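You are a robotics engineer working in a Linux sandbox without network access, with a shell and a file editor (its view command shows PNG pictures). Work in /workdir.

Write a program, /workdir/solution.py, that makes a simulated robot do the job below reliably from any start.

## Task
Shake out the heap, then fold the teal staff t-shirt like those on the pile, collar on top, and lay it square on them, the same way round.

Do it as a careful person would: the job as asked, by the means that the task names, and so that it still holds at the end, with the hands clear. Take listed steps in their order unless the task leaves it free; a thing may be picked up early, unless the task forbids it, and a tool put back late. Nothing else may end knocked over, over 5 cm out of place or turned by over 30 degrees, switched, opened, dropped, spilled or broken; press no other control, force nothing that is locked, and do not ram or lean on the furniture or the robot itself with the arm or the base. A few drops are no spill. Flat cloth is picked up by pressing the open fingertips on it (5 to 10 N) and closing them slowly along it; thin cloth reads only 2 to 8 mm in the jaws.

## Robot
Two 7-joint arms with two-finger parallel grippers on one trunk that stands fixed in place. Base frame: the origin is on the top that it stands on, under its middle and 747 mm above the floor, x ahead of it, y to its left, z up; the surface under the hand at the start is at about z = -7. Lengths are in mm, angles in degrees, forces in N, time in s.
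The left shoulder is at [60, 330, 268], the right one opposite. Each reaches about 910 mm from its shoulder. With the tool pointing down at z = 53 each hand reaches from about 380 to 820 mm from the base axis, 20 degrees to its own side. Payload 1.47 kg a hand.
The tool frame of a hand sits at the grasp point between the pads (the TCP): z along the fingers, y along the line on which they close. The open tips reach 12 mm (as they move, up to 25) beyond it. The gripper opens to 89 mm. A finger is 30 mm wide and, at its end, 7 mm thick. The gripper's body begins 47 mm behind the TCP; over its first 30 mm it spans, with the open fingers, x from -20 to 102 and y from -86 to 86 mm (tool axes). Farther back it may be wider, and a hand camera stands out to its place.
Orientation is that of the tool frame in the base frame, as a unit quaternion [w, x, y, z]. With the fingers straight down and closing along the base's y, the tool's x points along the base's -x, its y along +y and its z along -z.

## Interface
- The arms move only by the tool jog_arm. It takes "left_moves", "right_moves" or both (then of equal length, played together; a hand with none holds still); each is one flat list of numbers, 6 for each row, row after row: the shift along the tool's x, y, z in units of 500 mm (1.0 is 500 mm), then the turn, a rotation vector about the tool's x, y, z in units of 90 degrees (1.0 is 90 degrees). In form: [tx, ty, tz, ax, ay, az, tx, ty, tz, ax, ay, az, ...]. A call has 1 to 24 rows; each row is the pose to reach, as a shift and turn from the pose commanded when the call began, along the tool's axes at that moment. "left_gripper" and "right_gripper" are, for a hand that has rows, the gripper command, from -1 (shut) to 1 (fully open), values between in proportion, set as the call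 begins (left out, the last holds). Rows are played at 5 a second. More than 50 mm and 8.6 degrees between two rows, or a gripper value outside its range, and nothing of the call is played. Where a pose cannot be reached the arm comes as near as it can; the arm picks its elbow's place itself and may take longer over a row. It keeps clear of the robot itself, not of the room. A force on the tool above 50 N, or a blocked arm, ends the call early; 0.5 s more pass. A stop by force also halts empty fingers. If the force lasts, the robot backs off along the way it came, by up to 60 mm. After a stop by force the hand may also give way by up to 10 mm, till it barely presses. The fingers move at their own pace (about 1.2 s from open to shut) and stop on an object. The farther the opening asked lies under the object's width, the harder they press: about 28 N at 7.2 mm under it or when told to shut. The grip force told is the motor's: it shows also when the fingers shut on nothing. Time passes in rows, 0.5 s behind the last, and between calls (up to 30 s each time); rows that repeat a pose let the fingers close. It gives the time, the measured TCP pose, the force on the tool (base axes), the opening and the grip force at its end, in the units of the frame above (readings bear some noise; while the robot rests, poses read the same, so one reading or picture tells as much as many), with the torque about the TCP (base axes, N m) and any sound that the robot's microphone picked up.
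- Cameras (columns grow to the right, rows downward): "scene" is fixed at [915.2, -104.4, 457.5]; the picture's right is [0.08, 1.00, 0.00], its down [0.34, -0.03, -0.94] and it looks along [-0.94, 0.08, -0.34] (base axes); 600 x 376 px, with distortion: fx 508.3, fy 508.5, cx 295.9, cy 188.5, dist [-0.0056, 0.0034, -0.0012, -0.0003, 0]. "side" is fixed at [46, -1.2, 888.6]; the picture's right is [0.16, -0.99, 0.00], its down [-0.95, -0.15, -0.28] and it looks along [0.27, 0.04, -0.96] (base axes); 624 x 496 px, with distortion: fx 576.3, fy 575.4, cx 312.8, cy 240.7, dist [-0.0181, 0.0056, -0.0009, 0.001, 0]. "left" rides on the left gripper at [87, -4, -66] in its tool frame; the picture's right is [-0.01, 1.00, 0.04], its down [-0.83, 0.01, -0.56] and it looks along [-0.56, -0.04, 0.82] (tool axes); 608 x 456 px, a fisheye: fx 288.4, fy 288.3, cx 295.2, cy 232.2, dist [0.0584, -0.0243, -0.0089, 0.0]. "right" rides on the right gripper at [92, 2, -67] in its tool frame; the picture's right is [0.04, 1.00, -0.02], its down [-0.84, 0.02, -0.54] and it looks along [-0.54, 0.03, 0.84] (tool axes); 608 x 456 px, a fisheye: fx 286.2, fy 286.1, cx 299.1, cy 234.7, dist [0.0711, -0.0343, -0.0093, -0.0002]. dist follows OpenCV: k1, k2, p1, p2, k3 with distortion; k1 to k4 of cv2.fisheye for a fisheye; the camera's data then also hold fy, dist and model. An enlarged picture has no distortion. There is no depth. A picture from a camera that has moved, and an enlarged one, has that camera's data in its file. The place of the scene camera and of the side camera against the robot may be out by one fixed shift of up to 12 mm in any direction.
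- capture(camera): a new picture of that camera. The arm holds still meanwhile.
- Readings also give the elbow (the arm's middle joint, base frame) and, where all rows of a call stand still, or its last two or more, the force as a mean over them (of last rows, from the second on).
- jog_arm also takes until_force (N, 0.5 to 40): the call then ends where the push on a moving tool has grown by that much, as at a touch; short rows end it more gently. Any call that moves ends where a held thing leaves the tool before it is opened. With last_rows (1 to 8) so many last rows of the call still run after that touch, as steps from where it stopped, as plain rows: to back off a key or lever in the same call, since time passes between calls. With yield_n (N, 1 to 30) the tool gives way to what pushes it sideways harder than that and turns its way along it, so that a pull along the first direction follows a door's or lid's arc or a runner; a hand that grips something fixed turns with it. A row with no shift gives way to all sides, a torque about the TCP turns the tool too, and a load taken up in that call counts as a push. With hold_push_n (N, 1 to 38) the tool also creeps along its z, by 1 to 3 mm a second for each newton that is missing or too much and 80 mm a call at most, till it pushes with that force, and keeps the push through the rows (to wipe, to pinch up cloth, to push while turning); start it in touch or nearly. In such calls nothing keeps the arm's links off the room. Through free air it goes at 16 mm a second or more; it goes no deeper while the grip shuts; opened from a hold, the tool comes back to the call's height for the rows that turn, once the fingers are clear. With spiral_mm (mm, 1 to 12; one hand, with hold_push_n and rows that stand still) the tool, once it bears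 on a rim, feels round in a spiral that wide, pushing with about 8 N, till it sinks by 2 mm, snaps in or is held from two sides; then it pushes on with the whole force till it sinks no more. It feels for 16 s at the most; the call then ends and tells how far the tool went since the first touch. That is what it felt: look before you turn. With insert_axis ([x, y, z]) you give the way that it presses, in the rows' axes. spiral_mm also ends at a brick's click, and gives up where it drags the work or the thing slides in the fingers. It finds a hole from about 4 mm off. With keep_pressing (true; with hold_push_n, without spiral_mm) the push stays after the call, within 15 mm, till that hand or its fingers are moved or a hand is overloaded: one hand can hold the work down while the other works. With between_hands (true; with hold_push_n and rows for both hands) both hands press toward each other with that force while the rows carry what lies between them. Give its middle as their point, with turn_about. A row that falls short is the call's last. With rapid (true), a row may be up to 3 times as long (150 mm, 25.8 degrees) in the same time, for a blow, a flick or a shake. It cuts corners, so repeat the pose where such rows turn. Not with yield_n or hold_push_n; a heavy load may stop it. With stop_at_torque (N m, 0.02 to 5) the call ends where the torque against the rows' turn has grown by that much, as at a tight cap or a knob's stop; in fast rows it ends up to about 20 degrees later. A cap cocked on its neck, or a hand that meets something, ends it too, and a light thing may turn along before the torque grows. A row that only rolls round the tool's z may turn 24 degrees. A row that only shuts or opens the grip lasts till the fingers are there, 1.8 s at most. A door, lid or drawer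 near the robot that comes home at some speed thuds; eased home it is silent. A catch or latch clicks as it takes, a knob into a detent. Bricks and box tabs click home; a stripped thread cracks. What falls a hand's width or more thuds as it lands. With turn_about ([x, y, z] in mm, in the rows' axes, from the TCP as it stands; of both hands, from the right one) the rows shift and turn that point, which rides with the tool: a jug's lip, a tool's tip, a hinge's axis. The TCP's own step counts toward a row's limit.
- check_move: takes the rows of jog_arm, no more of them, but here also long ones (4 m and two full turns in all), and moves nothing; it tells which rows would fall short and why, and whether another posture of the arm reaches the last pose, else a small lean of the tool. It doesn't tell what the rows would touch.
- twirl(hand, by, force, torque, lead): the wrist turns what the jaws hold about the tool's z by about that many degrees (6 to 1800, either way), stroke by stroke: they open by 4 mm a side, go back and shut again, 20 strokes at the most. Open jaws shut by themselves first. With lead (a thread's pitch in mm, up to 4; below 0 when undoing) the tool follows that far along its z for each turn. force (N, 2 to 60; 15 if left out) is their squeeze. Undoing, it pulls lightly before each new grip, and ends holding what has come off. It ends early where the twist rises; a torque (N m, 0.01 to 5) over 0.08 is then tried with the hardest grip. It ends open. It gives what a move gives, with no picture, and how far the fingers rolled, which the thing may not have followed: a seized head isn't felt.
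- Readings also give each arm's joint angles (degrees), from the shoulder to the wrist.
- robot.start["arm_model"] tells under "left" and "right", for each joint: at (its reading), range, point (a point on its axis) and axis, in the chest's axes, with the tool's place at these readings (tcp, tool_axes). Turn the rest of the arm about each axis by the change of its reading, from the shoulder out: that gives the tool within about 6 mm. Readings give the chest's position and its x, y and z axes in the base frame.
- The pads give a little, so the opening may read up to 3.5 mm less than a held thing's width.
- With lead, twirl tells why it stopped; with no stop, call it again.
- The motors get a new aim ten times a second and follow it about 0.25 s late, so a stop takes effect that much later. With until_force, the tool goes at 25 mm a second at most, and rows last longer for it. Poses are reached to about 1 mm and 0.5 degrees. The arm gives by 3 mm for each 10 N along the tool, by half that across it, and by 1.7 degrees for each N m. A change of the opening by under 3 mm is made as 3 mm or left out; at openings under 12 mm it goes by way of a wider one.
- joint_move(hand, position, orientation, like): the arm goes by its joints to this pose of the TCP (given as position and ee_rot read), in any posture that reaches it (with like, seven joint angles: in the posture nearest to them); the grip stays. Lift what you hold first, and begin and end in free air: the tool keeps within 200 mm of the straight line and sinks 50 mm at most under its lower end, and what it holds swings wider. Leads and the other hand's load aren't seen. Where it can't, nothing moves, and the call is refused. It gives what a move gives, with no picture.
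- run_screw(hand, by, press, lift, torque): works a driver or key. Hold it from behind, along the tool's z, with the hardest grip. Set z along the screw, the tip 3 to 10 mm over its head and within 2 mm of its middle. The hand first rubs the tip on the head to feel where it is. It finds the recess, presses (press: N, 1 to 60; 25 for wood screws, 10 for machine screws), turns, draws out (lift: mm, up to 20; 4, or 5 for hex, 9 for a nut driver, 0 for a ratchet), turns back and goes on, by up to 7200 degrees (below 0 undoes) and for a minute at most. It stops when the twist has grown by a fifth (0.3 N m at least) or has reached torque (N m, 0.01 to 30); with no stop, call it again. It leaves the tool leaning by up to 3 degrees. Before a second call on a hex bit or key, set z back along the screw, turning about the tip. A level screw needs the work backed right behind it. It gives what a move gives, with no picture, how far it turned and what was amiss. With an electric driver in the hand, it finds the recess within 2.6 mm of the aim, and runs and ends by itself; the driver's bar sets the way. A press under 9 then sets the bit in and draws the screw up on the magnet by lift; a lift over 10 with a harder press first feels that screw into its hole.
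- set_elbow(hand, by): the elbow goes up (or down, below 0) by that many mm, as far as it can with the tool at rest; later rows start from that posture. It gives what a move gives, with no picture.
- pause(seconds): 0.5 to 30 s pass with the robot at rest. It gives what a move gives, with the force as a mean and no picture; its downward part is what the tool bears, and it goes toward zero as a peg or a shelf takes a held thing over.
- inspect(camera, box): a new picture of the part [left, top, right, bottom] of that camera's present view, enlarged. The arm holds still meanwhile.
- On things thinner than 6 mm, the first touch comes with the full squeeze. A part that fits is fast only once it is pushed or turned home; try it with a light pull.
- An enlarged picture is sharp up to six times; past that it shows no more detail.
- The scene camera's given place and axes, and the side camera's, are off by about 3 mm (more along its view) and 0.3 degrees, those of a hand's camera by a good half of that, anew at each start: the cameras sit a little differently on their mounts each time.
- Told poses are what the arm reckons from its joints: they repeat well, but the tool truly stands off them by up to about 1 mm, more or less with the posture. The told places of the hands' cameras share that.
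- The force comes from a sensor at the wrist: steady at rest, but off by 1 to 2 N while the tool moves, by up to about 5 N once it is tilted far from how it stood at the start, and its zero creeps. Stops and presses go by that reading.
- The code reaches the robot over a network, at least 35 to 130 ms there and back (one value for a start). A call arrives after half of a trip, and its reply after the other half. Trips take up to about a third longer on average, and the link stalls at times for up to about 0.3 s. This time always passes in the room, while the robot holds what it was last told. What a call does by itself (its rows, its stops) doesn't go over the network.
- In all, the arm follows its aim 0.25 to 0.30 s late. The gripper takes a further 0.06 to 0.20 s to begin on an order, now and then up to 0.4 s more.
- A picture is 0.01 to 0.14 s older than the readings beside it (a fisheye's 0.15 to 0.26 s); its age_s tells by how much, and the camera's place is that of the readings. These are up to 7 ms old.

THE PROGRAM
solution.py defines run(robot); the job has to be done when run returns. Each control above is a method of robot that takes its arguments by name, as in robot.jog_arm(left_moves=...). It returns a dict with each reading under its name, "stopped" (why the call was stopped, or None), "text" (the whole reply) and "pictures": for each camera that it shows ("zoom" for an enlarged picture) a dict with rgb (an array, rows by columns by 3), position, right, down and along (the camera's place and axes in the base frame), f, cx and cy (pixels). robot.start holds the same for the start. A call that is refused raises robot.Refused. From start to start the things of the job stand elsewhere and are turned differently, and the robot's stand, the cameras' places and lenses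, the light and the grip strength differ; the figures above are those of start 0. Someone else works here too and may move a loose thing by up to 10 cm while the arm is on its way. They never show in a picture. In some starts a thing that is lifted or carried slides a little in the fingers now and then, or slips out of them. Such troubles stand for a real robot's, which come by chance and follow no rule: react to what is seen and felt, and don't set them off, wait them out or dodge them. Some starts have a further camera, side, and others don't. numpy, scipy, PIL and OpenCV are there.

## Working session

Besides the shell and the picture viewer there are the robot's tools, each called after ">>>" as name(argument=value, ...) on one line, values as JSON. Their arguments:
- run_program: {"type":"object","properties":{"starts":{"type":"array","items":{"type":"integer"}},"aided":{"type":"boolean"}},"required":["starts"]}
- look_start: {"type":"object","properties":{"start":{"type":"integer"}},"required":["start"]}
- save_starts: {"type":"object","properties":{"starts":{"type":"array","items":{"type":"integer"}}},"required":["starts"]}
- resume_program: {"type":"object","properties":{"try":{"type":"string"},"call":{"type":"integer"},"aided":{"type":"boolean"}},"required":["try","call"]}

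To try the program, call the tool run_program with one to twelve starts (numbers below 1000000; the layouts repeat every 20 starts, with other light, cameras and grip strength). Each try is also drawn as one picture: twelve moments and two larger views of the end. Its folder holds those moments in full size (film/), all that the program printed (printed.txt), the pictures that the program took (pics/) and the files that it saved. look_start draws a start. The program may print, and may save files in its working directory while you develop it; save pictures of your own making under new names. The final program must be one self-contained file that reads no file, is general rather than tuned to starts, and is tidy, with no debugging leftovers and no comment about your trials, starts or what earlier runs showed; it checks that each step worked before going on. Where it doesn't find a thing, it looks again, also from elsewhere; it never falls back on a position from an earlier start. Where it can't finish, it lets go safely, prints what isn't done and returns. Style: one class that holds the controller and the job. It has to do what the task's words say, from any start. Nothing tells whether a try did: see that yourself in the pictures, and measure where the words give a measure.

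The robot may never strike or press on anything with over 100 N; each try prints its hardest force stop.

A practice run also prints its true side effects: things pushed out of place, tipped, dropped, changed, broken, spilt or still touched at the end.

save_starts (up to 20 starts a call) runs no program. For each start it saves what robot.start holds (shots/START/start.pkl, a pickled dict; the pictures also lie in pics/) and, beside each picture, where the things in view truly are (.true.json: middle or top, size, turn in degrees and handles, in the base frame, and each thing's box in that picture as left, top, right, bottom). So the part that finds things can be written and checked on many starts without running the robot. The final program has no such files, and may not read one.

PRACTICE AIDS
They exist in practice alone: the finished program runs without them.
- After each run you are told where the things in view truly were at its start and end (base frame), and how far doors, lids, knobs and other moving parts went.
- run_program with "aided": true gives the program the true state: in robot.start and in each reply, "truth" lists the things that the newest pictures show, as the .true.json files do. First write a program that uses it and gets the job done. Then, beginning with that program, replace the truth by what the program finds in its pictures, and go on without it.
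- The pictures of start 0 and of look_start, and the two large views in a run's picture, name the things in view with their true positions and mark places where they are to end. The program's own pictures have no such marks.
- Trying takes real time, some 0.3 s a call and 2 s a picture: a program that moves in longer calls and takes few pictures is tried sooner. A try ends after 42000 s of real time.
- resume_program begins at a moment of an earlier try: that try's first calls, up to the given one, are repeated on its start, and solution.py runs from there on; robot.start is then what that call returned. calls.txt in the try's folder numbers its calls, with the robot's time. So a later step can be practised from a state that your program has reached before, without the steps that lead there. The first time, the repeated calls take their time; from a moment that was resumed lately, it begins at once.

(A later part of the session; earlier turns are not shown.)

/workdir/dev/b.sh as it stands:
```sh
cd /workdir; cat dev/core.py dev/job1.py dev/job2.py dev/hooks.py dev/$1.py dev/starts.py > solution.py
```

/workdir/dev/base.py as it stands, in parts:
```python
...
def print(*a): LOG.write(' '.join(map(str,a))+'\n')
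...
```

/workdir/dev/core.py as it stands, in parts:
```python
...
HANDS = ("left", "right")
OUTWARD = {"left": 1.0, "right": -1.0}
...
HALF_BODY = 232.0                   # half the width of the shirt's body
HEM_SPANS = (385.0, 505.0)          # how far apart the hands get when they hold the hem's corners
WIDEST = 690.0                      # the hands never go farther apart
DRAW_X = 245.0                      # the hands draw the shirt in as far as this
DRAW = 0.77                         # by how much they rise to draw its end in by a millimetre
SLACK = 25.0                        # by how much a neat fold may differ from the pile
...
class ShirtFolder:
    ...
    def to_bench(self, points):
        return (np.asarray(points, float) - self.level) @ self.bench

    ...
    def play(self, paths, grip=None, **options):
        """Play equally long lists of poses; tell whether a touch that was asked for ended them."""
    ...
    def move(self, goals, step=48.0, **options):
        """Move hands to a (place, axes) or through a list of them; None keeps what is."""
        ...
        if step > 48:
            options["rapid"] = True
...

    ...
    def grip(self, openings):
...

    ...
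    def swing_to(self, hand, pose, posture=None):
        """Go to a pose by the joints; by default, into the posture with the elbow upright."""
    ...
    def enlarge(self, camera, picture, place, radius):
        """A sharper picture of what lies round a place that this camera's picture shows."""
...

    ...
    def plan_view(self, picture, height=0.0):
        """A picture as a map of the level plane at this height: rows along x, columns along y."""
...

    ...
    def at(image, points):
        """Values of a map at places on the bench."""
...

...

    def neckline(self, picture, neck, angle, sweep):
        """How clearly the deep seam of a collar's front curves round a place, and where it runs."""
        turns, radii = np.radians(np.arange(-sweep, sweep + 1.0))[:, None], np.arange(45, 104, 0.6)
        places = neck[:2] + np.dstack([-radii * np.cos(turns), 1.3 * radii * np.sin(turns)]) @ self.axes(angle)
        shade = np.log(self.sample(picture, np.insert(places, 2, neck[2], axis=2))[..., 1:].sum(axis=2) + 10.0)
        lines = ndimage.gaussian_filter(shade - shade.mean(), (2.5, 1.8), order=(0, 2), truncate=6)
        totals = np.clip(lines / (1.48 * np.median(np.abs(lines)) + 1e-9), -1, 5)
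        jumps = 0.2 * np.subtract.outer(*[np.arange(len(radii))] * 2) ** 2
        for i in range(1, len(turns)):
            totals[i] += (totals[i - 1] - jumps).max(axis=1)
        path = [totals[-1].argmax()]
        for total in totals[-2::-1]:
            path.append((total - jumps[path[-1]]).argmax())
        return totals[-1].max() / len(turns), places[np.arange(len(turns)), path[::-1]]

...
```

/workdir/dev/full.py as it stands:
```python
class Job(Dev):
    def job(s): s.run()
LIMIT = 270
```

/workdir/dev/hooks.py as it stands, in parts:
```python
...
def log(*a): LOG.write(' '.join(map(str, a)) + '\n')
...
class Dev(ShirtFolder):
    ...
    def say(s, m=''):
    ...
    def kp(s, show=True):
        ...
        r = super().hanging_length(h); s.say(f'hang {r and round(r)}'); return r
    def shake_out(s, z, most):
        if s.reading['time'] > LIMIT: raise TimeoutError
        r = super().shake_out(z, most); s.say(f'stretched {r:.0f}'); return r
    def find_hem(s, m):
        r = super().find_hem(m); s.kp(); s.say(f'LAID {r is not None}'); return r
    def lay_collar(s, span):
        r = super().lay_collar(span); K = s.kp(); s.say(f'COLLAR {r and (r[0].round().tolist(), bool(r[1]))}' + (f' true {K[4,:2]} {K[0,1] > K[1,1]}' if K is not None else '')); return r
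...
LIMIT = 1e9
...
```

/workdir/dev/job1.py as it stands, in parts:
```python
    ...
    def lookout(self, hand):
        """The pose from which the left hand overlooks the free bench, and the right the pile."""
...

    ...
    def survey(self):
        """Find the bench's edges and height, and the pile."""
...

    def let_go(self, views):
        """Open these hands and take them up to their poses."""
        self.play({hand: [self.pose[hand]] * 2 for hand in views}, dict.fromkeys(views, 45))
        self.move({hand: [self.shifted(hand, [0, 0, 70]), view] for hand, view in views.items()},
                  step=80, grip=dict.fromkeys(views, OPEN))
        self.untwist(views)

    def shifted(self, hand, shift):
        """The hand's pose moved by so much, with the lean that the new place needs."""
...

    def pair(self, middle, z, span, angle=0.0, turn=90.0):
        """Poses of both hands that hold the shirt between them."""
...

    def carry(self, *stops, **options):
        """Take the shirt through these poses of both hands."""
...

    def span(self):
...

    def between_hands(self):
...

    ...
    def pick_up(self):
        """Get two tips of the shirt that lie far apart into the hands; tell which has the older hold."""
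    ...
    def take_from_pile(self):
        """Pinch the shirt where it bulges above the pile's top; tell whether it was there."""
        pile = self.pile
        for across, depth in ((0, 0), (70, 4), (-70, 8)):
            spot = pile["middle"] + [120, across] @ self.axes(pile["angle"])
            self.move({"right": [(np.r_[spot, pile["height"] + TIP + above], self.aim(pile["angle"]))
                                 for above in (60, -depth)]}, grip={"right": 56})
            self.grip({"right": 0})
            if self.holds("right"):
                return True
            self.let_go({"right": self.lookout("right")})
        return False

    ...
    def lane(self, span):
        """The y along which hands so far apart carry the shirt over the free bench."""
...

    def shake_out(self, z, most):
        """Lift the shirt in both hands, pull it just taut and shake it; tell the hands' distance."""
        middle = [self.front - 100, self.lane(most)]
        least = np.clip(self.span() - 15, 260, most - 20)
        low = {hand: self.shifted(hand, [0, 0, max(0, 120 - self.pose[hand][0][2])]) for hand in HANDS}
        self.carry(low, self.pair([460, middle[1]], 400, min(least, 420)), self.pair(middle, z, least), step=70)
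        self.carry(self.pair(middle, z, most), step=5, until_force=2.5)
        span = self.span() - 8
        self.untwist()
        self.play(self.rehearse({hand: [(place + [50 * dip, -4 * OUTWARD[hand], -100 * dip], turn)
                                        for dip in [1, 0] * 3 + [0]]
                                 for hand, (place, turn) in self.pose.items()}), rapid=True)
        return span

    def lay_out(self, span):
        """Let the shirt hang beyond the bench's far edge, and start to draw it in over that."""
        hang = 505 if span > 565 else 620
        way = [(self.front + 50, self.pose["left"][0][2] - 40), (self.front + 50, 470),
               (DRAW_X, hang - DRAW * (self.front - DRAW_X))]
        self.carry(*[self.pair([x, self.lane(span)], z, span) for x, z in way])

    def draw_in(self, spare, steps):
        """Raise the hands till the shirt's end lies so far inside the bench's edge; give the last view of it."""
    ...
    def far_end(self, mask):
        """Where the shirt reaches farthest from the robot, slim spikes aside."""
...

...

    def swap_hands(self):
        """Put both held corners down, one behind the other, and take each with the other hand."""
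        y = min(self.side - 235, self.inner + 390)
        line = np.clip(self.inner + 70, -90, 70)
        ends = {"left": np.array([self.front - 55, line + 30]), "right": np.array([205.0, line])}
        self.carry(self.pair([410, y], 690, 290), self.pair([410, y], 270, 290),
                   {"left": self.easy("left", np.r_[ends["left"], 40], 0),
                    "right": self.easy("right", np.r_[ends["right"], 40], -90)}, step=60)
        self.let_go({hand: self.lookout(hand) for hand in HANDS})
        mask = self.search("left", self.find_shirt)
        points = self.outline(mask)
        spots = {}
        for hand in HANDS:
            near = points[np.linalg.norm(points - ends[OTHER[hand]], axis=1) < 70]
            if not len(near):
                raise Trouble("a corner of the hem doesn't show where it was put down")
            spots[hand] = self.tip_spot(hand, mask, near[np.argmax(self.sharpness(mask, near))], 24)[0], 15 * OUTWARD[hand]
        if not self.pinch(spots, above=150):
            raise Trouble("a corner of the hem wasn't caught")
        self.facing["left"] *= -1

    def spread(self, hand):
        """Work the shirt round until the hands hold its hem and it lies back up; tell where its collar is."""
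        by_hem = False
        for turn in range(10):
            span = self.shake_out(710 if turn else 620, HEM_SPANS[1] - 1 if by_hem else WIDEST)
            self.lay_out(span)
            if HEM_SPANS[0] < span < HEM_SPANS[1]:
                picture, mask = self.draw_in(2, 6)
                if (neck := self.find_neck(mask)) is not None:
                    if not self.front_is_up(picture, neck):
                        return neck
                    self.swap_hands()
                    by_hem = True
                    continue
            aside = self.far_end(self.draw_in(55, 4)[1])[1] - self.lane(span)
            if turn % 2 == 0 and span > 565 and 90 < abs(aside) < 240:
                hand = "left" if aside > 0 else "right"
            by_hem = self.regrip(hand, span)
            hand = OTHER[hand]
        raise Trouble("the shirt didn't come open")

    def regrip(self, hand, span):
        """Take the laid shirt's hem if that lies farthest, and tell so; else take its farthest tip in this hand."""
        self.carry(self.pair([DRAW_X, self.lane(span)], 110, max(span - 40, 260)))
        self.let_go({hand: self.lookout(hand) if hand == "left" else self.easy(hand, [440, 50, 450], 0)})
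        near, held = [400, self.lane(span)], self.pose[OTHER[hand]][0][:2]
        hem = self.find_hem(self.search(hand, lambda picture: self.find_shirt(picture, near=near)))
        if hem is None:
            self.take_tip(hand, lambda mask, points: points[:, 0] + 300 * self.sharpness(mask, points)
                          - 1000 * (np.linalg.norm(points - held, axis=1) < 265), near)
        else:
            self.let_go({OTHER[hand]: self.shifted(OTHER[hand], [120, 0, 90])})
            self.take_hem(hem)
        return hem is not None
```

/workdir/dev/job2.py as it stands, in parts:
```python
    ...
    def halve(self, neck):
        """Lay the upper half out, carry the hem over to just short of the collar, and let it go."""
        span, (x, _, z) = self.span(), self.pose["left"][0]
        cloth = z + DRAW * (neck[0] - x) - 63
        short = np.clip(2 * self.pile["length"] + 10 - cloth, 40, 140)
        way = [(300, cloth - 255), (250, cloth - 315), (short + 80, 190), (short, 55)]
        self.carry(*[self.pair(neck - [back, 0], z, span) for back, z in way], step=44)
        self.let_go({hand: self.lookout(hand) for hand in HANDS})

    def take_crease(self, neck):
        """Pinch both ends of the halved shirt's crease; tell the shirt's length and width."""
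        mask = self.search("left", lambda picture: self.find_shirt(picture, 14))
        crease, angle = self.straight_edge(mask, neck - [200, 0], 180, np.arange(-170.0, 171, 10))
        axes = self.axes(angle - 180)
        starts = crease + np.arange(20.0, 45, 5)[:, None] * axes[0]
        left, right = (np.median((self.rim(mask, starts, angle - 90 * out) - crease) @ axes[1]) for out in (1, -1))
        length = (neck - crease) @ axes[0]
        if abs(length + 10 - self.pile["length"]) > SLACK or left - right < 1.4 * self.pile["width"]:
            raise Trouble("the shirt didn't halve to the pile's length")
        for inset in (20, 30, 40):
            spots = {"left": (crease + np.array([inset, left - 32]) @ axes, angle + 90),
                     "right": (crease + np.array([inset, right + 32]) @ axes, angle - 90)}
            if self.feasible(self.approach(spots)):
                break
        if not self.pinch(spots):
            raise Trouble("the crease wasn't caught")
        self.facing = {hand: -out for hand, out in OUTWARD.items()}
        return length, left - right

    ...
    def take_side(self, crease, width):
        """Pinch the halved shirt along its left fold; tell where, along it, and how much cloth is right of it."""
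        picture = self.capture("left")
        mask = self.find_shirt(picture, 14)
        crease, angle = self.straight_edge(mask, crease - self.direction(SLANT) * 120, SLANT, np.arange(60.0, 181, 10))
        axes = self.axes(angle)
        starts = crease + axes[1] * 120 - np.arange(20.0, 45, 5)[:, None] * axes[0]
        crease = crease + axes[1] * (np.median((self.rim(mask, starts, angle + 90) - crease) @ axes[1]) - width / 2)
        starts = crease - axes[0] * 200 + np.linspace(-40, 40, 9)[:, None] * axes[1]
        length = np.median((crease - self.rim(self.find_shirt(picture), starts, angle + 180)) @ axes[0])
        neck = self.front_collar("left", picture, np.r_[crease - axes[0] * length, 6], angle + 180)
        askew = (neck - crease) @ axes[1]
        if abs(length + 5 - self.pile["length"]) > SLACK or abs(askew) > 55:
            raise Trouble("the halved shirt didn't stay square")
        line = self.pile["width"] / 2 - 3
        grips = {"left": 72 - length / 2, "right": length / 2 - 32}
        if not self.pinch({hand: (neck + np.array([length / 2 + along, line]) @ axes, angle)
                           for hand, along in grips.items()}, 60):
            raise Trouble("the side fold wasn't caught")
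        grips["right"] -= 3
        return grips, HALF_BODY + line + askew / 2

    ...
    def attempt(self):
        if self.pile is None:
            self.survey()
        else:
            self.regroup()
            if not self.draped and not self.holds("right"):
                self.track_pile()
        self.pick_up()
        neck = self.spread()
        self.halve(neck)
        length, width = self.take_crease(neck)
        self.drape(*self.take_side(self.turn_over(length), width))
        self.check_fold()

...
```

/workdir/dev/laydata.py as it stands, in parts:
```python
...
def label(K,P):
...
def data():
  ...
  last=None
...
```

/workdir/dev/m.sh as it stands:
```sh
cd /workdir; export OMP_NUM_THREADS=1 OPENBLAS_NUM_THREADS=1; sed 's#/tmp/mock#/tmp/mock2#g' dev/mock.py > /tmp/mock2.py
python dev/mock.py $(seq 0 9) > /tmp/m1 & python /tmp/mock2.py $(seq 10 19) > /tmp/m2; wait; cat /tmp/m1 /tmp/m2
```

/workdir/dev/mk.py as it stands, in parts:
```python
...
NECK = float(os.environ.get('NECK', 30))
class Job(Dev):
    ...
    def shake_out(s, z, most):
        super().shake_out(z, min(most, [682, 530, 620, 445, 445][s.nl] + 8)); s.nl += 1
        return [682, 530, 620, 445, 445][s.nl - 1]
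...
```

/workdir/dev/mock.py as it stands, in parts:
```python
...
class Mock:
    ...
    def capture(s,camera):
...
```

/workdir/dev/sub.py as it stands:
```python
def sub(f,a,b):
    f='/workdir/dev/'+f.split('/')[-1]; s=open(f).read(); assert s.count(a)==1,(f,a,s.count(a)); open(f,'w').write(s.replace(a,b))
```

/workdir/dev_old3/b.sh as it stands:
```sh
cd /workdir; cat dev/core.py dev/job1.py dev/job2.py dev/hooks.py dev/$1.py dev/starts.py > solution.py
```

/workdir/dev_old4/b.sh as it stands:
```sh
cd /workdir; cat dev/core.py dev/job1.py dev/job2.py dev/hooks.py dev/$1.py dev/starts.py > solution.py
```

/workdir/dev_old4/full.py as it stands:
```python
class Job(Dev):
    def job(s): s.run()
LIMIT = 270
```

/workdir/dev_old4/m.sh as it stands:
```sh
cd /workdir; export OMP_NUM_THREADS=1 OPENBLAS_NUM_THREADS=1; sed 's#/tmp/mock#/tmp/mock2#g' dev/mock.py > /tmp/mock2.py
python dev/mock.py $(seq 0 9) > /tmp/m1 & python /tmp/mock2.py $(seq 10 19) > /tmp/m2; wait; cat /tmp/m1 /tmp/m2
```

```bash
cd /workdir/dev && cat > /tmp/ed2.py <<'EOF'
import sys; sys.path.insert(0,'/workdir/dev')
from sub import sub
C,J1,J2,H='core.py','job1.py','job2.py','hooks.py'
sub(J2,'2 * self.pile["length"] + 10 - cloth','2 * self.pile["length"] - cloth')
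sub(J2,'length + 10 - self.pile["length"]) > SLACK or left','length + 18 - self.pile["length"]) > SLACK or left')
sub(J2,'length + 5 - self.pile["length"]) > SLACK','length + 8 - self.pile["length"]) > SLACK')
sub(J2,'''        self.pick_up()
        neck = self.spread()
''','''        neck = self.spread(self.pick_up())
''')
sub(J1,'''    def let_go(self, views):
        """Open these hands and take them up to their poses."""
        self.play({hand: [self.pose[hand]] * 2 for hand in views}, dict.fromkeys(views, 45))
''','''    def let_go(self, views, part=False):
        """Open these hands and take them up to their poses; with `part`, they first slide apart."""
        self.play({hand: [self.pose[hand]] * 2 for hand in views}, dict.fromkeys(views, 45))
        if part:
            away = (self.pose["left"][0] - self.pose["right"][0]) * [1, 1, 0] / self.span()
            self.move({hand: self.shifted(hand, away * 36 * out + [0, 0, 10]) for hand, out in OUTWARD.items()}, step=20)
''')
sub(J2,'''step=44)
        self.let_go({hand: self.lookout(hand) for hand in HANDS})''','''step=44)
        self.let_go({hand: self.lookout(hand) for hand in HANDS}, part=True)''')
sub(J2,'''"right": self.lookout("right")})
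        return end''','''"right": self.lookout("right")}, part=True)
        return end''')
s=open('/workdir/dev/hooks.py').read()
a=s.index('    def lay_collar'); b=s.index('    def neckline')
s=s[:a]+'''    def draw_in(s, spare, steps):
        r = super().draw_in(spare, steps); s.say(f'DRAWN {spare} z{s.pose["left"][0][2]:.0f} {s.far_end(r[1]) - [s.front, s.between_hands()[1]]}'); return r
    def find_neck(s, m):
        r = super().find_neck(m); K = s.kp(); s.say(f'COLLAR {r}' + (f' true {K[4,:2]} {K[0,1] > K[1,1]}' if K is not None else '')); return r
    def halve(s, neck):
        s.say(f'CLOTH {s.pose["left"][0][2] + DRAW * (neck[0] - s.pose["left"][0][0]) - 63:.0f}'); super().halve(neck)
'''+s[b:]
open('/workdir/dev/hooks.py','w').write(s)
s=open('/workdir/dev/mk.py').read()
a=s.index('    def lay_out'); b=s.index('    def swap_hands')
s=s[:a]+'''    def draw_in(s, spare, steps):
        s.fake = dict(middle=np.array([s.front - 90, s.between_hands()[1]]), angle=0, length=200, width=200); r = super().draw_in(spare, steps)
        s.fake = dict(middle=np.array([400, s.between_hands()[1]]), angle=0, length=200, width=200); return r
    def find_neck(s, m): return np.array([s.front - NECK, s.between_hands()[1]])
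    def front_is_up(s, p, n): s.enlarge('right', p, np.r_[n, 4], 145); return s.nl == 4 and not os.environ.get('NOSWAP')
'''+s[b:]
open('/workdir/dev/mk.py','w').write(s)
EOF
python /tmp/ed2.py && sh b.sh mk && time sh m.sh
```

```text
0 t 250 gap (-14, 153, (12, 6)) j3 107 0 | [#158 6s t=250] DONE
1 t 249 gap (13, 153, (17, 10)) j3 72 0 | [#158 5s t=249] DONE
2 t 248 gap (10, 153, (17, 10)) j3 52 0 | [#158 5s t=248] DONE
3 t 257 gap (10, 154, (17, 9)) j3 73 0 | [#159 5s t=257] DONE
4 t 248 gap (15, 138, ()) j3 57 0 | [#156 5s t=248] DONE
5 t 250 gap (15, 141, ()) j3 56 0 | [#159 5s t=250] DONE
6 t 243 gap (14, 136, ()) j3 60 0 | [#154 5s t=243] DONE
7 t 249 gap (15, 140, ()) j3 57 0 | [#158 5s t=249] DONE
8 t 257 gap (7, 112, (13, 12)) j3 61 0 | [#158 6s t=257] DONE
9 t 259 gap (2, 157, (12, 5)) j3 64 8 | [#162 6s t=259] DONE
10 t 242 gap (15, 135, ()) j3 61 0 | [#153 5s t=242] DONE
11 t 250 gap (12, 152, (17, 10)) j3 58 0 | [#157 5s t=250] DONE
12 t 249 gap (9, 151, (17, 10)) j3 57 0 | [#156 5s t=249] DONE
13 t 247 gap (13, 137, ()) j3 57 0 | [#155 5s t=247] DONE
14 t 247 gap (16, 136, ()) j3 73 0 | [#156 6s t=247] DONE
15 t 250 gap (13, 139, ()) j3 55 0 | [#157 5s t=250] DONE
16 t 252 gap (10, 152, (17, 10)) j3 55 0 | [#157 6s t=252] DONE
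17 t 246 gap (15, 136, ()) j3 62 0 | [#156 5s t=246] DONE
18 t 241 gap (12, 135, ()) j3 72 0 | [#153 6s t=241] DONE
19 t 263 gap (3, 141, ()) j3 57 0 | [#163 5s t=263] DONE
real	0m55.901s
user	1m43.751s
sys	0m5.606s
```

```bash
cd /workdir/dev && cat > mk2.py <<'EOF'
import os
class Job(Dev):
    def job(s):
        s.survey(); out=[]
        for span in (682,600,530,440,330,265):
          for fac in (1,-1) if span==440 else (1,):
            y=s.lane(span); s.jaws=dict.fromkeys(HANDS,0); s.facing=dict(OUTWARD); s.facing['left']*=fac
            try:
                for h,p in s.pair([450,y],300,max(span,300)).items(): s.swing_to(h,p)
                s.grip(s.jaws); s.carry(s.pair([450,y],300,span)); s.shake_out(710,span+20); s.lay_out(span)
                p=s.capture('right'); v=(s.plan_view(p,4).sum(2)>0); ys=np.arange(-400,401,20)
                seen=ys[s.at(v,np.c_[np.full(len(ys),s.front+12),y+ys])>.5]; out.append(f'{span}:{seen.min() if len(seen) else None}..{seen.max() if len(seen) else None}')
                for k in range(4): s.carry({h: s.shifted(h,[0,0,63]) for h in HANDS})
                s.carry(s.pair([DRAW_X, s.lane(span)], 110, max(span - 40, 260)))
            except Trouble as e: out.append(f'{span}:{e}')
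        log(*out)
EOF
sh b.sh mk2; sed -i 's/\[:130\]/[:330]/' mock.py; sh m.sh; sh b.sh mk; NECK=55 sh m.sh | grep -v DONE
```

```text
0 t 192 gap (72, 23, ()) j3 13 0 | 682:40..400 600:None..None 530:None..None 440:-340..400 440:-340..400 330:-360..400 265:-320..400
1 t 191 gap (94, 111, ()) j3 16 0 | 682:None..None 600:None..None 530:-400..400 440:-400..400 440:-400..400 330:-340..400 265:-300..400
2 t 191 gap (82, 110, ()) j3 14 0 | 682:-140..120 600:-380..400 530:-400..400 440:-400..400 440:-400..400 330:-360..400 265:-320..400
3 t 193 gap (47, 23, ()) j3 17 0 | 682:None..None 600:None..None 530:-220..200 440:-400..400 440:-400..400 330:-340..400 265:-320..400
4 t 192 gap (96, 113, ()) j3 15 0 | 682:None..None 600:-300..180 530:-400..400 440:-400..400 440:-400..400 330:-340..400 265:-320..400
5 t 190 gap (90, 110, ()) j3 15 0 | 682:None..None 600:-360..320 530:-400..400 440:-400..400 440:-400..400 330:-360..400 265:-320..400
6 t 189 gap (96, 108, ()) j3 16 0 | 682:None..None 600:-300..140 530:-400..400 440:-400..400 440:-400..400 330:-360..400 265:-320..400
7 t 189 gap (96, 108, ()) j3 16 0 | 682:None..None 600:-320..220 530:-400..400 440:-400..400 440:-400..400 330:-340..400 265:-320..400
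8 t 190 gap (80, 106, ()) j3 13 0 | 682:-360..140 600:-400..400 530:-400..400 440:-400..400 440:-400..400 330:-380..400 265:-360..400
9 t 192 gap (57, 113, (12, 13)) j3 16 0 | 682:60..400 600:None..None 530:None..None 440:-320..400 440:-320..400 330:-360..400 265:-340..400
10 t 192 gap (92, 112, ()) j3 16 0 | 682:None..None 600:None..None 530:-400..400 440:-400..400 440:-400..400 330:-360..400 265:-320..400
11 t 189 gap (94, 110, ()) j3 16 0 | 682:None..None 600:-320..240 530:-400..400 440:-400..400 440:-400..400 330:-360..400 265:-320..400
12 t 191 gap (82, 110, ()) j3 13 0 | 682:None..None 600:-360..400 530:-400..400 440:-400..400 440:-400..400 330:-360..400 265:-320..400
13 t 188 gap (91, 106, ()) j3 16 0 | 682:-320..140 600:-400..400 530:-400..400 440:-400..400 440:-400..400 330:-380..400 265:-340..400
14 t 190 gap (95, 111, ()) j3 16 0 | 682:None..None 600:None..None 530:-400..400 440:-400..400 440:-400..400 330:-340..400 265:-300..400
15 t 191 gap (86, 110, ()) j3 14 0 | 682:None..None 600:-360..400 530:-400..400 440:-400..400 440:-400..400 330:-360..400 265:-320..400
16 t 190 gap (88, 109, ()) j3 15 0 | 682:None..None 600:-360..400 530:-400..400 440:-400..400 440:-400..400 330:-360..400 265:-320..400
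17 t 192 gap (96, 113, ()) j3 16 0 | 682:None..None 600:-300..200 530:-400..400 440:-400..400 440:-400..400 330:-360..400 265:-320..400
18 t 191 gap (82, 109, ()) j3 15 0 | 682:None..None 600:-280..200 530:-400..400 440:-400..400 440:-400..400 330:-360..400 265:-320..400
19 t 190 gap (75, 97, ()) j3 15 0 | 682:None..None 600:None..None 530:-260..320 440:-400..400 440:-400..400 330:-340..400 265:-300..400
16 t 245 gap (10, 152, (17, 10)) j3 58 1 | [#154 6s t=245] Trouble('the left arm has no room at [ 188. -108.  148.]')
```

```bash
cd /workdir/dev && python - <<'EOF'
from sub import sub
sub('job1.py','''        hang = 505 if span > 565 else 620
        way = [(self.front + 50, self.pose["left"][0][2] - 40), (self.front + 50, 470),
               (DRAW_X, hang - DRAW * (self.front - DRAW_X))]
        self.carry(*[self.pair([x, self.lane(span)], z, span) for x, z in way])
''','''        x, turn = (NEAREST, 90) if span < HEM_SPANS[1] else (NEAREST + 45, 105)
        z, y = (505 if span > 565 else 620) - DRAW * (self.front - x), self.lane(span)
        self.carry(self.pair([self.front + 50, y], self.pose["left"][0][2] - 40, span),
                   self.pair([self.front + 50, y], 470, span), self.pair([x, y], z, span, turn=turn))
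''')
sub('job1.py','[DRAW_X, self.lane','[NEAREST, self.lane')
sub('core.py','DRAW_X = 245.0 ','NEAREST = 245.0')
sub('mk2.py','DRAW_X','NEAREST')
sub('mk2.py',"else None}')\n                for","else None}({s.to_bench(p[\"position\"])[0]-s.pose[\"right\"][0][0]:.0f})')\n                for")
EOF
sh b.sh mk2; sh m.sh
```

```text
0 t 190 gap (72, 65, ()) j3 13 0 | 682:-300..400(8) 600:-260..160(13) 530:-400..400(7) 440:-340..400(22) 440:-340..400(22) 330:-360..400(8) 265:-320..400(3)
1 t 189 gap (94, 108, ()) j3 15 0 | 682:-380..-20(14) 600:-400..180(-3) 530:-400..400(-11) 440:-400..400(0) 440:-400..400(0) 330:-340..400(0) 265:-300..400(0)
2 t 190 gap (82, 107, ()) j3 12 0 | 682:-400..300(-4) 600:-400..400(-18) 530:-400..400(-23) 440:-400..400(0) 440:-400..400(0) 330:-360..400(-0) 265:-320..400(-0)
3 t 192 gap (47, 23, ()) j3 15 0 | 682:-140..-20(24) 600:-300..0(17) 530:-400..360(1) 440:-400..400(10) 440:-400..400(10) 330:-340..400(0) 265:-320..400(0)
4 t 191 gap (96, 111, ()) j3 14 0 | 682:-400..20(9) 600:-400..260(-8) 530:-400..400(-20) 440:-400..400(0) 440:-400..400(0) 330:-340..400(0) 265:-320..400(-0)
5 t 189 gap (90, 108, ()) j3 13 0 | 682:-400..140(1) 600:-400..400(-14) 530:-400..400(-20) 440:-400..400(0) 440:-400..400(0) 330:-360..400(-0) 265:-320..400(-0)
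6 t 189 gap (96, 107, ()) j3 14 0 | 682:-400..0(12) 600:-400..240(-5) 530:-400..400(-19) 440:-400..400(0) 440:-400..400(0) 330:-360..400(0) 265:-320..400(-0)
7 t 189 gap (96, 108, ()) j3 14 0 | 682:-400..40(6) 600:-400..320(-10) 530:-400..400(-21) 440:-400..400(0) 440:-400..400(0) 330:-340..400(0) 265:-320..400(-0)
8 t 191 gap (80, 106, ()) j3 13 0 | 682:-400..280(-5) 600:-400..400(-19) 530:-400..400(-23) 440:-400..400(0) 440:-400..400(0) 330:-380..400(-0) 265:-360..400(-0)
9 t 192 gap (57, 112, (12, 13)) j3 16 0 | 682:-300..400(10) 600:-280..240(14) 530:-400..400(11) 440:-320..400(26) 440:-320..400(26) 330:-360..400(15) 265:-340..400(9)
10 t 191 gap (92, 111, ()) j3 14 0 | 682:-360..-20(16) 600:-400..140(-0) 530:-400..400(-15) 440:-400..400(0) 440:-400..400(0) 330:-360..400(0) 265:-320..400(0)
11 t 188 gap (94, 108, ()) j3 14 0 | 682:-400..120(3) 600:-400..340(-8) 530:-400..400(-16) 440:-400..400(0) 440:-400..400(0) 330:-360..400(0) 265:-320..400(-0)
12 t 191 gap (82, 110, ()) j3 12 0 | 682:-400..240(-1) 600:-400..400(-16) 530:-400..400(-23) 440:-400..400(0) 440:-400..400(0) 330:-360..400(-0) 265:-320..400(-0)
13 t 187 gap (91, 106, ()) j3 14 0 | 682:-400..320(-2) 600:-400..400(-15) 530:-400..400(-22) 440:-400..400(0) 440:-400..400(0) 330:-380..400(-0) 265:-340..400(-0)
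14 t 189 gap (95, 109, ()) j3 15 0 | 682:-360..-20(13) 600:-400..200(-4) 530:-400..400(-12) 440:-400..400(0) 440:-400..400(0) 330:-340..400(0) 265:-300..400(0)
15 t 190 gap (86, 108, ()) j3 12 0 | 682:-400..260(-1) 600:-400..400(-15) 530:-400..400(-21) 440:-400..400(0) 440:-400..400(0) 330:-360..400(-0) 265:-320..400(-0)
16 t 190 gap (88, 108, ()) j3 13 0 | 682:-400..320(2) 600:-400..400(-13) 530:-400..400(-23) 440:-400..400(0) 440:-400..400(0) 330:-360..400(-0) 265:-320..400(-0)
17 t 191 gap (96, 110, ()) j3 15 0 | 682:-400..100(7) 600:-400..320(-5) 530:-400..400(-14) 440:-400..400(0) 440:-400..400(0) 330:-360..400(0) 265:-320..400(-0)
18 t 190 gap (82, 108, ()) j3 13 0 | 682:-400..100(5) 600:-400..320(-8) 530:-400..400(-15) 440:-400..400(0) 440:-400..400(0) 330:-360..400(0) 265:-320..400(-0)
19 t 189 gap (75, 95, ()) j3 14 0 | 682:-260..180(17) 600:-320..120(11) 530:-400..400(-2) 440:-400..400(10) 440:-400..400(10) 330:-340..400(0) 265:-300..400(0)
```

```bash
cd /workdir/dev && python - <<'EOF'
from sub import sub
sub('job1.py','''        x, turn = (NEAREST, 90) if span < HEM_SPANS[1] else (NEAREST + 45, 105)
''','''        wide = max(span - HEM_SPANS[1], 0)
        x, turn = NEAREST + 0.4 * wide, 90 + 0.16 * wide
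''')
EOF
sh b.sh mk2; sh m.sh | cut -c1-100
```

```text
0 t 192 gap (72, 67, ()) j3 13 0 | 682:-400..400(-15) 600:-240..100(14) 530:-160..220(32) 440:-340..
1 t 189 gap (94, 109, ()) j3 15 0 | 682:-400..60(-10) 600:-400..140(-3) 530:-400..400(10) 440:-400..
2 t 191 gap (82, 109, ()) j3 13 0 | 682:-400..400(-27) 600:-400..400(-17) 530:-400..400(-5) 440:-400
3 t 193 gap (46, 23, ()) j3 16 0 | 682:-400..80(2) 600:-240..-40(18) 530:-360..220(23) 440:-400..400
4 t 191 gap (96, 112, ()) j3 14 0 | 682:-400..120(-15) 600:-400..220(-7) 530:-400..400(0) 440:-400..
5 t 190 gap (90, 109, ()) j3 14 0 | 682:-400..280(-22) 600:-400..400(-13) 530:-400..400(1) 440:-400.
6 t 189 gap (96, 107, ()) j3 14 0 | 682:-400..100(-12) 600:-400..200(-5) 530:-400..400(1) 440:-400..
7 t 189 gap (96, 107, ()) j3 14 0 | 682:-400..120(-17) 600:-400..280(-10) 530:-400..400(-1) 440:-400
8 t 191 gap (80, 106, ()) j3 14 0 | 682:-400..400(-29) 600:-400..400(-18) 530:-400..400(-5) 440:-400
9 t 192 gap (57, 112, (12, 13)) j3 16 0 | 682:-400..400(-12) 600:-240..180(16) 530:-20..280(37) 440:
10 t 191 gap (92, 111, ()) j3 15 0 | 682:-400..60(-8) 600:-400..100(0) 530:-400..400(6) 440:-400..40
11 t 189 gap (94, 110, ()) j3 14 0 | 682:-400..260(-20) 600:-400..300(-8) 530:-400..400(5) 440:-400.
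12 t 191 gap (82, 110, ()) j3 13 0 | 682:-400..400(-25) 600:-400..400(-15) 530:-400..400(-3) 440:-40
13 t 187 gap (91, 106, ()) j3 14 0 | 682:-400..400(-25) 600:-400..400(-15) 530:-400..400(-2) 440:-40
14 t 190 gap (95, 110, ()) j3 15 0 | 682:-400..60(-10) 600:-400..160(-3) 530:-400..400(8) 440:-400..
15 t 190 gap (86, 108, ()) j3 13 0 | 682:-400..400(-25) 600:-400..400(-14) 530:-400..400(-0) 440:-40
16 t 190 gap (88, 108, ()) j3 13 0 | 682:-400..400(-21) 600:-400..400(-13) 530:-400..400(-4) 440:-40
17 t 191 gap (96, 111, ()) j3 15 0 | 682:-400..240(-16) 600:-400..260(-5) 530:-400..400(7) 440:-400.
18 t 190 gap (82, 108, ()) j3 14 0 | 682:-400..240(-19) 600:-400..280(-7) 530:-400..400(6) 440:-400.
19 t 190 gap (75, 96, ()) j3 14 0 | 682:-400..400(-7) 600:-300..80(12) 530:-400..340(21) 440:-400..4
```

```bash
cd /workdir/dev && python - <<'EOF'
from sub import sub
sub('job1.py','''        wide = max(span - HEM_SPANS[1], 0)
        x, turn = NEAREST + 0.4 * wide, 90 + 0.16 * wide
''','''        x, turn = (NEAREST, 90) if span < HEM_SPANS[1] else (self.front - 310, 102)
''')
sub('job1.py','self.draw_in(55, 4)','self.draw_in(55, 2)')
sub('mk2.py','s.front+12','s.front-45')
EOF
sh b.sh mk2; sh m.sh | cut -c1-100
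```

```text
0 t 190 gap (72, 65, ()) j3 13 0 | 682:-380..400(10) 600:-360..320(14) 530:-400..400(8) 440:-400..40
1 t 189 gap (94, 108, ()) j3 15 0 | 682:-400..80(15) 600:-400..280(-0) 530:-400..400(-8) 440:-400..4
2 t 190 gap (82, 107, ()) j3 12 0 | 682:-400..360(1) 600:-400..400(-13) 530:-400..400(-18) 440:-400.
3 t 192 gap (47, 23, ()) j3 15 0 | 682:-300..140(26) 600:-360..80(19) 530:-400..400(4) 440:-400..400
4 t 190 gap (96, 110, ()) j3 14 0 | 682:-400..80(13) 600:-400..300(-4) 530:-400..400(-16) 440:-400..
5 t 189 gap (90, 108, ()) j3 13 0 | 682:-400..180(6) 600:-400..400(-9) 530:-400..400(-16) 440:-400..
6 t 189 gap (96, 107, ()) j3 14 0 | 682:-400..20(17) 600:-400..220(-0) 530:-400..400(-14) 440:-400..
7 t 189 gap (96, 108, ()) j3 15 0 | 682:-400..100(9) 600:-400..380(-6) 530:-400..400(-17) 440:-400..
8 t 191 gap (80, 106, ()) j3 12 0 | 682:-400..100(6) 600:-400..400(-10) 530:-400..400(-16) 440:-400.
9 t 192 gap (57, 112, (12, 13)) j3 16 0 | 682:-360..400(14) 600:-340..360(18) 530:-400..400(15) 440:
10 t 191 gap (92, 111, ()) j3 14 0 | 682:-400..20(20) 600:-400..180(4) 530:-400..400(-10) 440:-400..
11 t 188 gap (94, 108, ()) j3 15 0 | 682:-400..160(7) 600:-400..380(-4) 530:-400..400(-11) 440:-400.
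12 t 191 gap (82, 110, ()) j3 12 0 | 682:-400..260(3) 600:-400..400(-11) 530:-400..400(-18) 440:-400
13 t 188 gap (91, 106, ()) j3 15 0 | 682:-400..220(5) 600:-400..400(-9) 530:-400..400(-15) 440:-400.
14 t 189 gap (95, 108, ()) j3 15 0 | 682:-400..100(14) 600:-400..320(-1) 530:-400..400(-9) 440:-400.
15 t 190 gap (86, 108, ()) j3 13 0 | 682:-400..260(4) 600:-400..400(-9) 530:-400..400(-16) 440:-400.
16 t 190 gap (88, 108, ()) j3 14 0 | 682:-400..340(7) 600:-400..400(-8) 530:-400..400(-18) 440:-400.
17 t 191 gap (96, 111, ()) j3 15 0 | 682:-400..100(12) 600:-400..320(-0) 530:-400..400(-8) 440:-400.
18 t 190 gap (82, 108, ()) j3 13 0 | 682:-400..80(11) 600:-400..280(-2) 530:-400..400(-9) 440:-400..
19 t 189 gap (75, 95, ()) j3 14 0 | 682:-360..400(18) 600:-400..260(13) 530:-400..400(0) 440:-400..4
```

```bash
cd /workdir/dev && python - <<'EOF'
from sub import sub
J='job1.py'
sub(J,'''        x, turn = (NEAREST, 90) if span < HEM_SPANS[1] else (self.front - 310, 102)
        z, y = (505 if span > 565 else 620) - DRAW * (self.front - x), self.lane(span)
        self.carry(self.pair([self.front + 50, y], self.pose["left"][0][2] - 40, span),
                   self.pair([self.front + 50, y], 470, span), self.pair([x, y], z, span, turn=turn))
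''','''        x, z, turn = NEAREST, 620 - DRAW * (self.front - NEAREST), 90
        if span > HEM_SPANS[1]:
            x, z, turn, span = self.front - 310, 265 if span > 565 else 330, 102, min(span, 570)
        y = self.lane(span)
        angle = np.clip((self.inner + HALF_BODY + 15 - y) / 5, 0, 10)
        self.carry(self.pair([self.front + 50, y], 700, span), self.pair([self.front + 50, y], 470, span),
                   self.pair([x, y], z, span, angle, turn))
''')
sub(J,'self.draw_in(55, 2)[1])[1] - self.lane(span)','self.draw_in(55, 3)[1])[1] - self.between_hands()[1]')
sub(J,'self.regrip(hand, span)','self.regrip(hand)')
sub(J,'def regrip(self, hand, span)','def regrip(self, hand)')
sub(J,'''        self.carry(self.pair([NEAREST, self.lane(span)], 110, max(span - 40, 260)))
''','''        y = self.between_hands()[1]
        self.carry(self.pair([NEAREST, y], 110, max(self.span() - 20, 260)))
''')
sub(J,'near, held = [400, self.lane(span)],','near, held = [400, y],')
sub(J,'def shake_out(self, z, most)','def shake_out(self, most)')
sub(J,'self.shake_out(710 if turn else 620, ','self.shake_out(')
sub(J,'middle = [self.front - 100, self.lane(most)]','middle, z = [self.front - 100, self.lane(most)], 710')
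sub('hooks.py','def shake_out(s, z, most)','def shake_out(s, most)')
sub('hooks.py','shake_out(z, most)','shake_out(most)')
sub('mk.py','def shake_out(s, z, most)','def shake_out(s, most)')
sub('mk.py','shake_out(z, min','shake_out(min')
sub('mk2.py','shake_out(710,','shake_out(')
sub('mk2.py','s.lane(span)], 110, max(span - 40, 260)','s.between_hands()[1]], 110, max(s.span() - 20, 260)')
EOF
sh b.sh mk2; sh m.sh | cut -c1-200; sh b.sh mk; sh m.sh | grep -v DONE
```

```text
0 t 195 gap (69, 68, ()) j3 16 0 | 682:-380..400(14) 600:-400..400(14) 530:-400..400(11) 440:-400..400(22) 440:-400..400(22) 330:-400..400(8) 265:-360..400(3)
1 t 193 gap (94, 113, ()) j3 21 0 | 682:-400..400(-3) 600:-400..360(-3) 530:-400..400(-6) 440:-400..400(0) 440:-400..400(0) 330:-360..400(0) 265:-340..400(0)
2 t 195 gap (82, 112, ()) j3 17 0 | 682:-400..400(-17) 600:-400..400(-17) 530:-400..400(-18) 440:-400..400(0) 440:-400..400(0) 330:-380..400(-0) 265:-340..400(-0)
3 t 195 gap (94, 98, ()) j3 25 0 | 682:-400..400(16) 600:-400..400(16) 530:-400..400(9) 440:-400..400(10) 440:-400..400(10) 330:-380..400(0) 265:-340..400(0)
4 t 194 gap (96, 113, ()) j3 21 0 | 682:-400..400(-5) 600:-400..400(-5) 530:-400..400(-14) 440:-400..400(0) 440:-400..400(0) 330:-380..400(0) 265:-340..400(-0)
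5 t 194 gap (90, 113, ()) j3 17 0 | 682:-400..400(-12) 600:-400..400(-12) 530:-400..400(-14) 440:-400..400(0) 440:-400..400(0) 330:-380..400(-0) 265:-340..400(-0)
6 t 194 gap (96, 112, ()) j3 21 0 | 682:-400..400(-2) 600:-400..400(-2) 530:-400..400(-12) 440:-400..400(0) 440:-400..400(0) 330:-380..400(0) 265:-360..400(-0)
7 t 193 gap (96, 111, ()) j3 20 0 | 682:-400..400(-10) 600:-400..400(-10) 530:-400..400(-16) 440:-400..400(0) 440:-400..400(0) 330:-380..400(0) 265:-340..400(-0)
8 t 193 gap (80, 109, ()) j3 16 0 | 682:-400..400(-13) 600:-400..400(-13) 530:-400..400(-15) 440:-400..400(0) 440:-400..400(0) 330:-380..400(-0) 265:-360..400(-0)
9 t 193 gap (57, 113, (12, 13)) j3 16 0 | 682:-300..360(17) 600:-340..320(17) 530:-400..400(17) 440:-400..400(26) 440:-400..400(26) 330:-400..400(15) 265:-380..400(9)
10 t 194 gap (92, 113, ()) j3 23 0 | 682:-400..400(4) 600:-400..400(4) 530:-400..400(-4) 440:-400..400(0) 440:-400..400(0) 330:-380..400(0) 265:-340..400(0)
11 t 194 gap (94, 113, ()) j3 17 0 | 682:-400..400(-7) 600:-400..400(-7) 530:-400..400(-10) 440:-400..400(0) 440:-400..400(0) 330:-380..400(0) 265:-340..400(-0)
12 t 195 gap (82, 113, ()) j3 17 0 | 682:-400..400(-15) 600:-400..400(-15) 530:-400..400(-18) 440:-400..400(0) 440:-400..400(0) 330:-360..400(-0) 265:-340..400(-0)
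13 t 191 gap (91, 109, ()) j3 18 0 | 682:-400..400(-12) 600:-400..400(-12) 530:-400..400(-14) 440:-400..400(0) 440:-400..400(0) 330:-400..400(-0) 265:-360..400(-0)
14 t 192 gap (95, 111, ()) j3 21 0 | 682:-400..400(-5) 600:-400..400(-5) 530:-400..400(-8) 440:-400..400(0) 440:-400..400(0) 330:-360..400(0) 265:-320..400(0)
15 t 195 gap (86, 113, ()) j3 16 0 | 682:-400..400(-12) 600:-400..400(-12) 530:-400..400(-15) 440:-400..400(0) 440:-400..400(0) 330:-380..400(-0) 265:-360..400(-0)
16 t 195 gap (88, 112, ()) j3 20 0 | 682:-400..400(-8) 600:-400..400(-8) 530:-400..400(-14) 440:-400..400(0) 440:-400..400(0) 330:-380..400(-0) 265:-340..400(-0)
17 t 194 gap (96, 113, ()) j3 19 0 | 682:-400..400(-4) 600:-400..400(-4) 530:-400..400(-7) 440:-400..400(0) 440:-400..400(0) 330:-380..400(0) 265:-360..400(-0)
18 t 195 gap (82, 113, ()) j3 18 0 | 682:-400..380(-5) 600:-400..360(-5) 530:-400..400(-8) 440:-400..400(0) 440:-400..400(0) 330:-360..400(0) 265:-320..400(-0)
19 t 194 gap (75, 98, ()) j3 21 0 | 682:-400..400(10) 600:-400..400(10) 530:-400..400(4) 440:-400..400(10) 440:-400..400(10) 330:-360..400(0) 265:-340..400(0)
```

```bash
cd /workdir/dev && printf 'class Job(Dev):\n    def job(s): s.run()\nLIMIT = 300\nSLACK = 45\n' > full.py && sh b.sh full && cat > /tmp/t.py <<'EOF'
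import sys; sys.path.insert(0,'/workdir/dev')
from laydata import *
for name,S,p,K,sp,y,m in data():
    L,Rr=[label(K,np.array([250,y+q*(sp-40)/2]))[0] for q in(1,-1)]
    cells=S.cells(m); d=S.far_end(m)[0]-cells[:,0]
    c,s=(cells[abs(d-k)<15] for k in (20,100))
    S.between_hands=lambda: np.array([250,y])
    r=S.find_neck(m)
    if sp<510 or r is not None: print(name,L+Rr,round(len(c)*4/30),round(len(s)*4/30),round(c[:,1].mean()-y),round(s[:,1].mean()-y),r,K[4,:2],S.front)
EOF
python /tmp/t.py
```

```text
011/19 #44 472 Ss 383 446 13 25 None [226.8 249.8] 604.0
011/3 #44 465 hN 101 212 -40 -62 None [257.2 -92.3] 614.0
011/4 #46 450 sh 121 460 -206 -58 None [182.1 351.3] 612.0
011/5 #54 428 h? 196 370 58 43 [541.5 331.7] [510. 332.] 610.0
011/8 #45 474 Sh 96 303 73 -7 None [224.9 550.4] 572.0
011/8 #57 682 sh 326 421 52 99 [533.1 237.2] [481.1 438.4] 572.0
011/8 #67 467 sS 351 454 -124 -62 None [262.5 205.5] 572.0
012/20 #36 682 s? 336 434 -11 38 [555.8 -56.1] [487.8 147.3] 610.0
012/20 #72 344 hH 240 449 32 -1 [536.  126.3] [525.9 169.5] 610.0
012/20 #97 443 NS 349 441 23 -15 None [281.2 221.5] 610.0
012/24 #57 682 SH 308 394 4 53 [585.1 154.7] [496.  379.7] 610.0
012/25 #41 682 s? 170 361 -13 33 [575.7 158.3] [392. 433.] 612.0
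012/27 #48 397 Sh 112 250 -114 -77 None [346.8 319.3] 604.0
012/27 #61 471 sh 105 262 -7 -28 None [199.  353.1] 604.0
012/28 #68 331 hN 72 132 -129 -163 None [221.6 100.8] 568.0
012/28 #79 682 hs 296 388 33 -10 [541.9 221.8] [456.6   7.2] 568.0
012/35 #92 377 hH 279 412 31 22 None [623.7 244.8] 606.0
012/36 #34 682 NH 153 374 10 18 [538.9 162.6] [287. 456.] 598.0
012/36 #55 617 hs 201 375 -31 -21 [555.3 154.8] [426. -44.] 598.0
015/60 #59 493 hH 321 450 39 30 [597.   86.2] [574.  19.] 616.0
015/63 #93 682 HS 270 344 25 7 [583.9  66.1] [ 498.9 -159.1] 612.0
015/65 #48 417 NH 405 469 -26 -3 None [252. 447.] 606.0
015/67 #48 328 S? 169 269 -88 -93 None [198.8 295.6] 606.0
015/67 #75 470 Hs 129 274 -144 -105 None [387.9  83.3] 606.0
015/67 #88 477 SH 114 399 47 -63 None [215.9 365.4] 606.0
015/68 #110 413 Hh 287 498 -8 -3 [533.7 282.5] [532.1 288.2] 570.0
015/69 #105 449 hH 277 446 21 10 None [609.6  50. ] 602.0
015/70 #58 500 Sh 85 236 55 88 None [267.1 523.9] 610.0
015/70 #81 505 Hs 129 170 -121 -123 None [310.4  47.8] 610.0
015/70 #122 442 H? 298 437 -16 11 [609.6 236.9] [619.3 246.8] 610.0
015/71 #50 436 Nh 136 282 -76 -25 None [249.5 450.1] 608.0
015/73 #48 456 Nh 245 465 -46 -37 None [226.9 492.4] 578.0
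015/76 #58 495 Sh 123 416 121 4 None [251. 555.] 602.0
```

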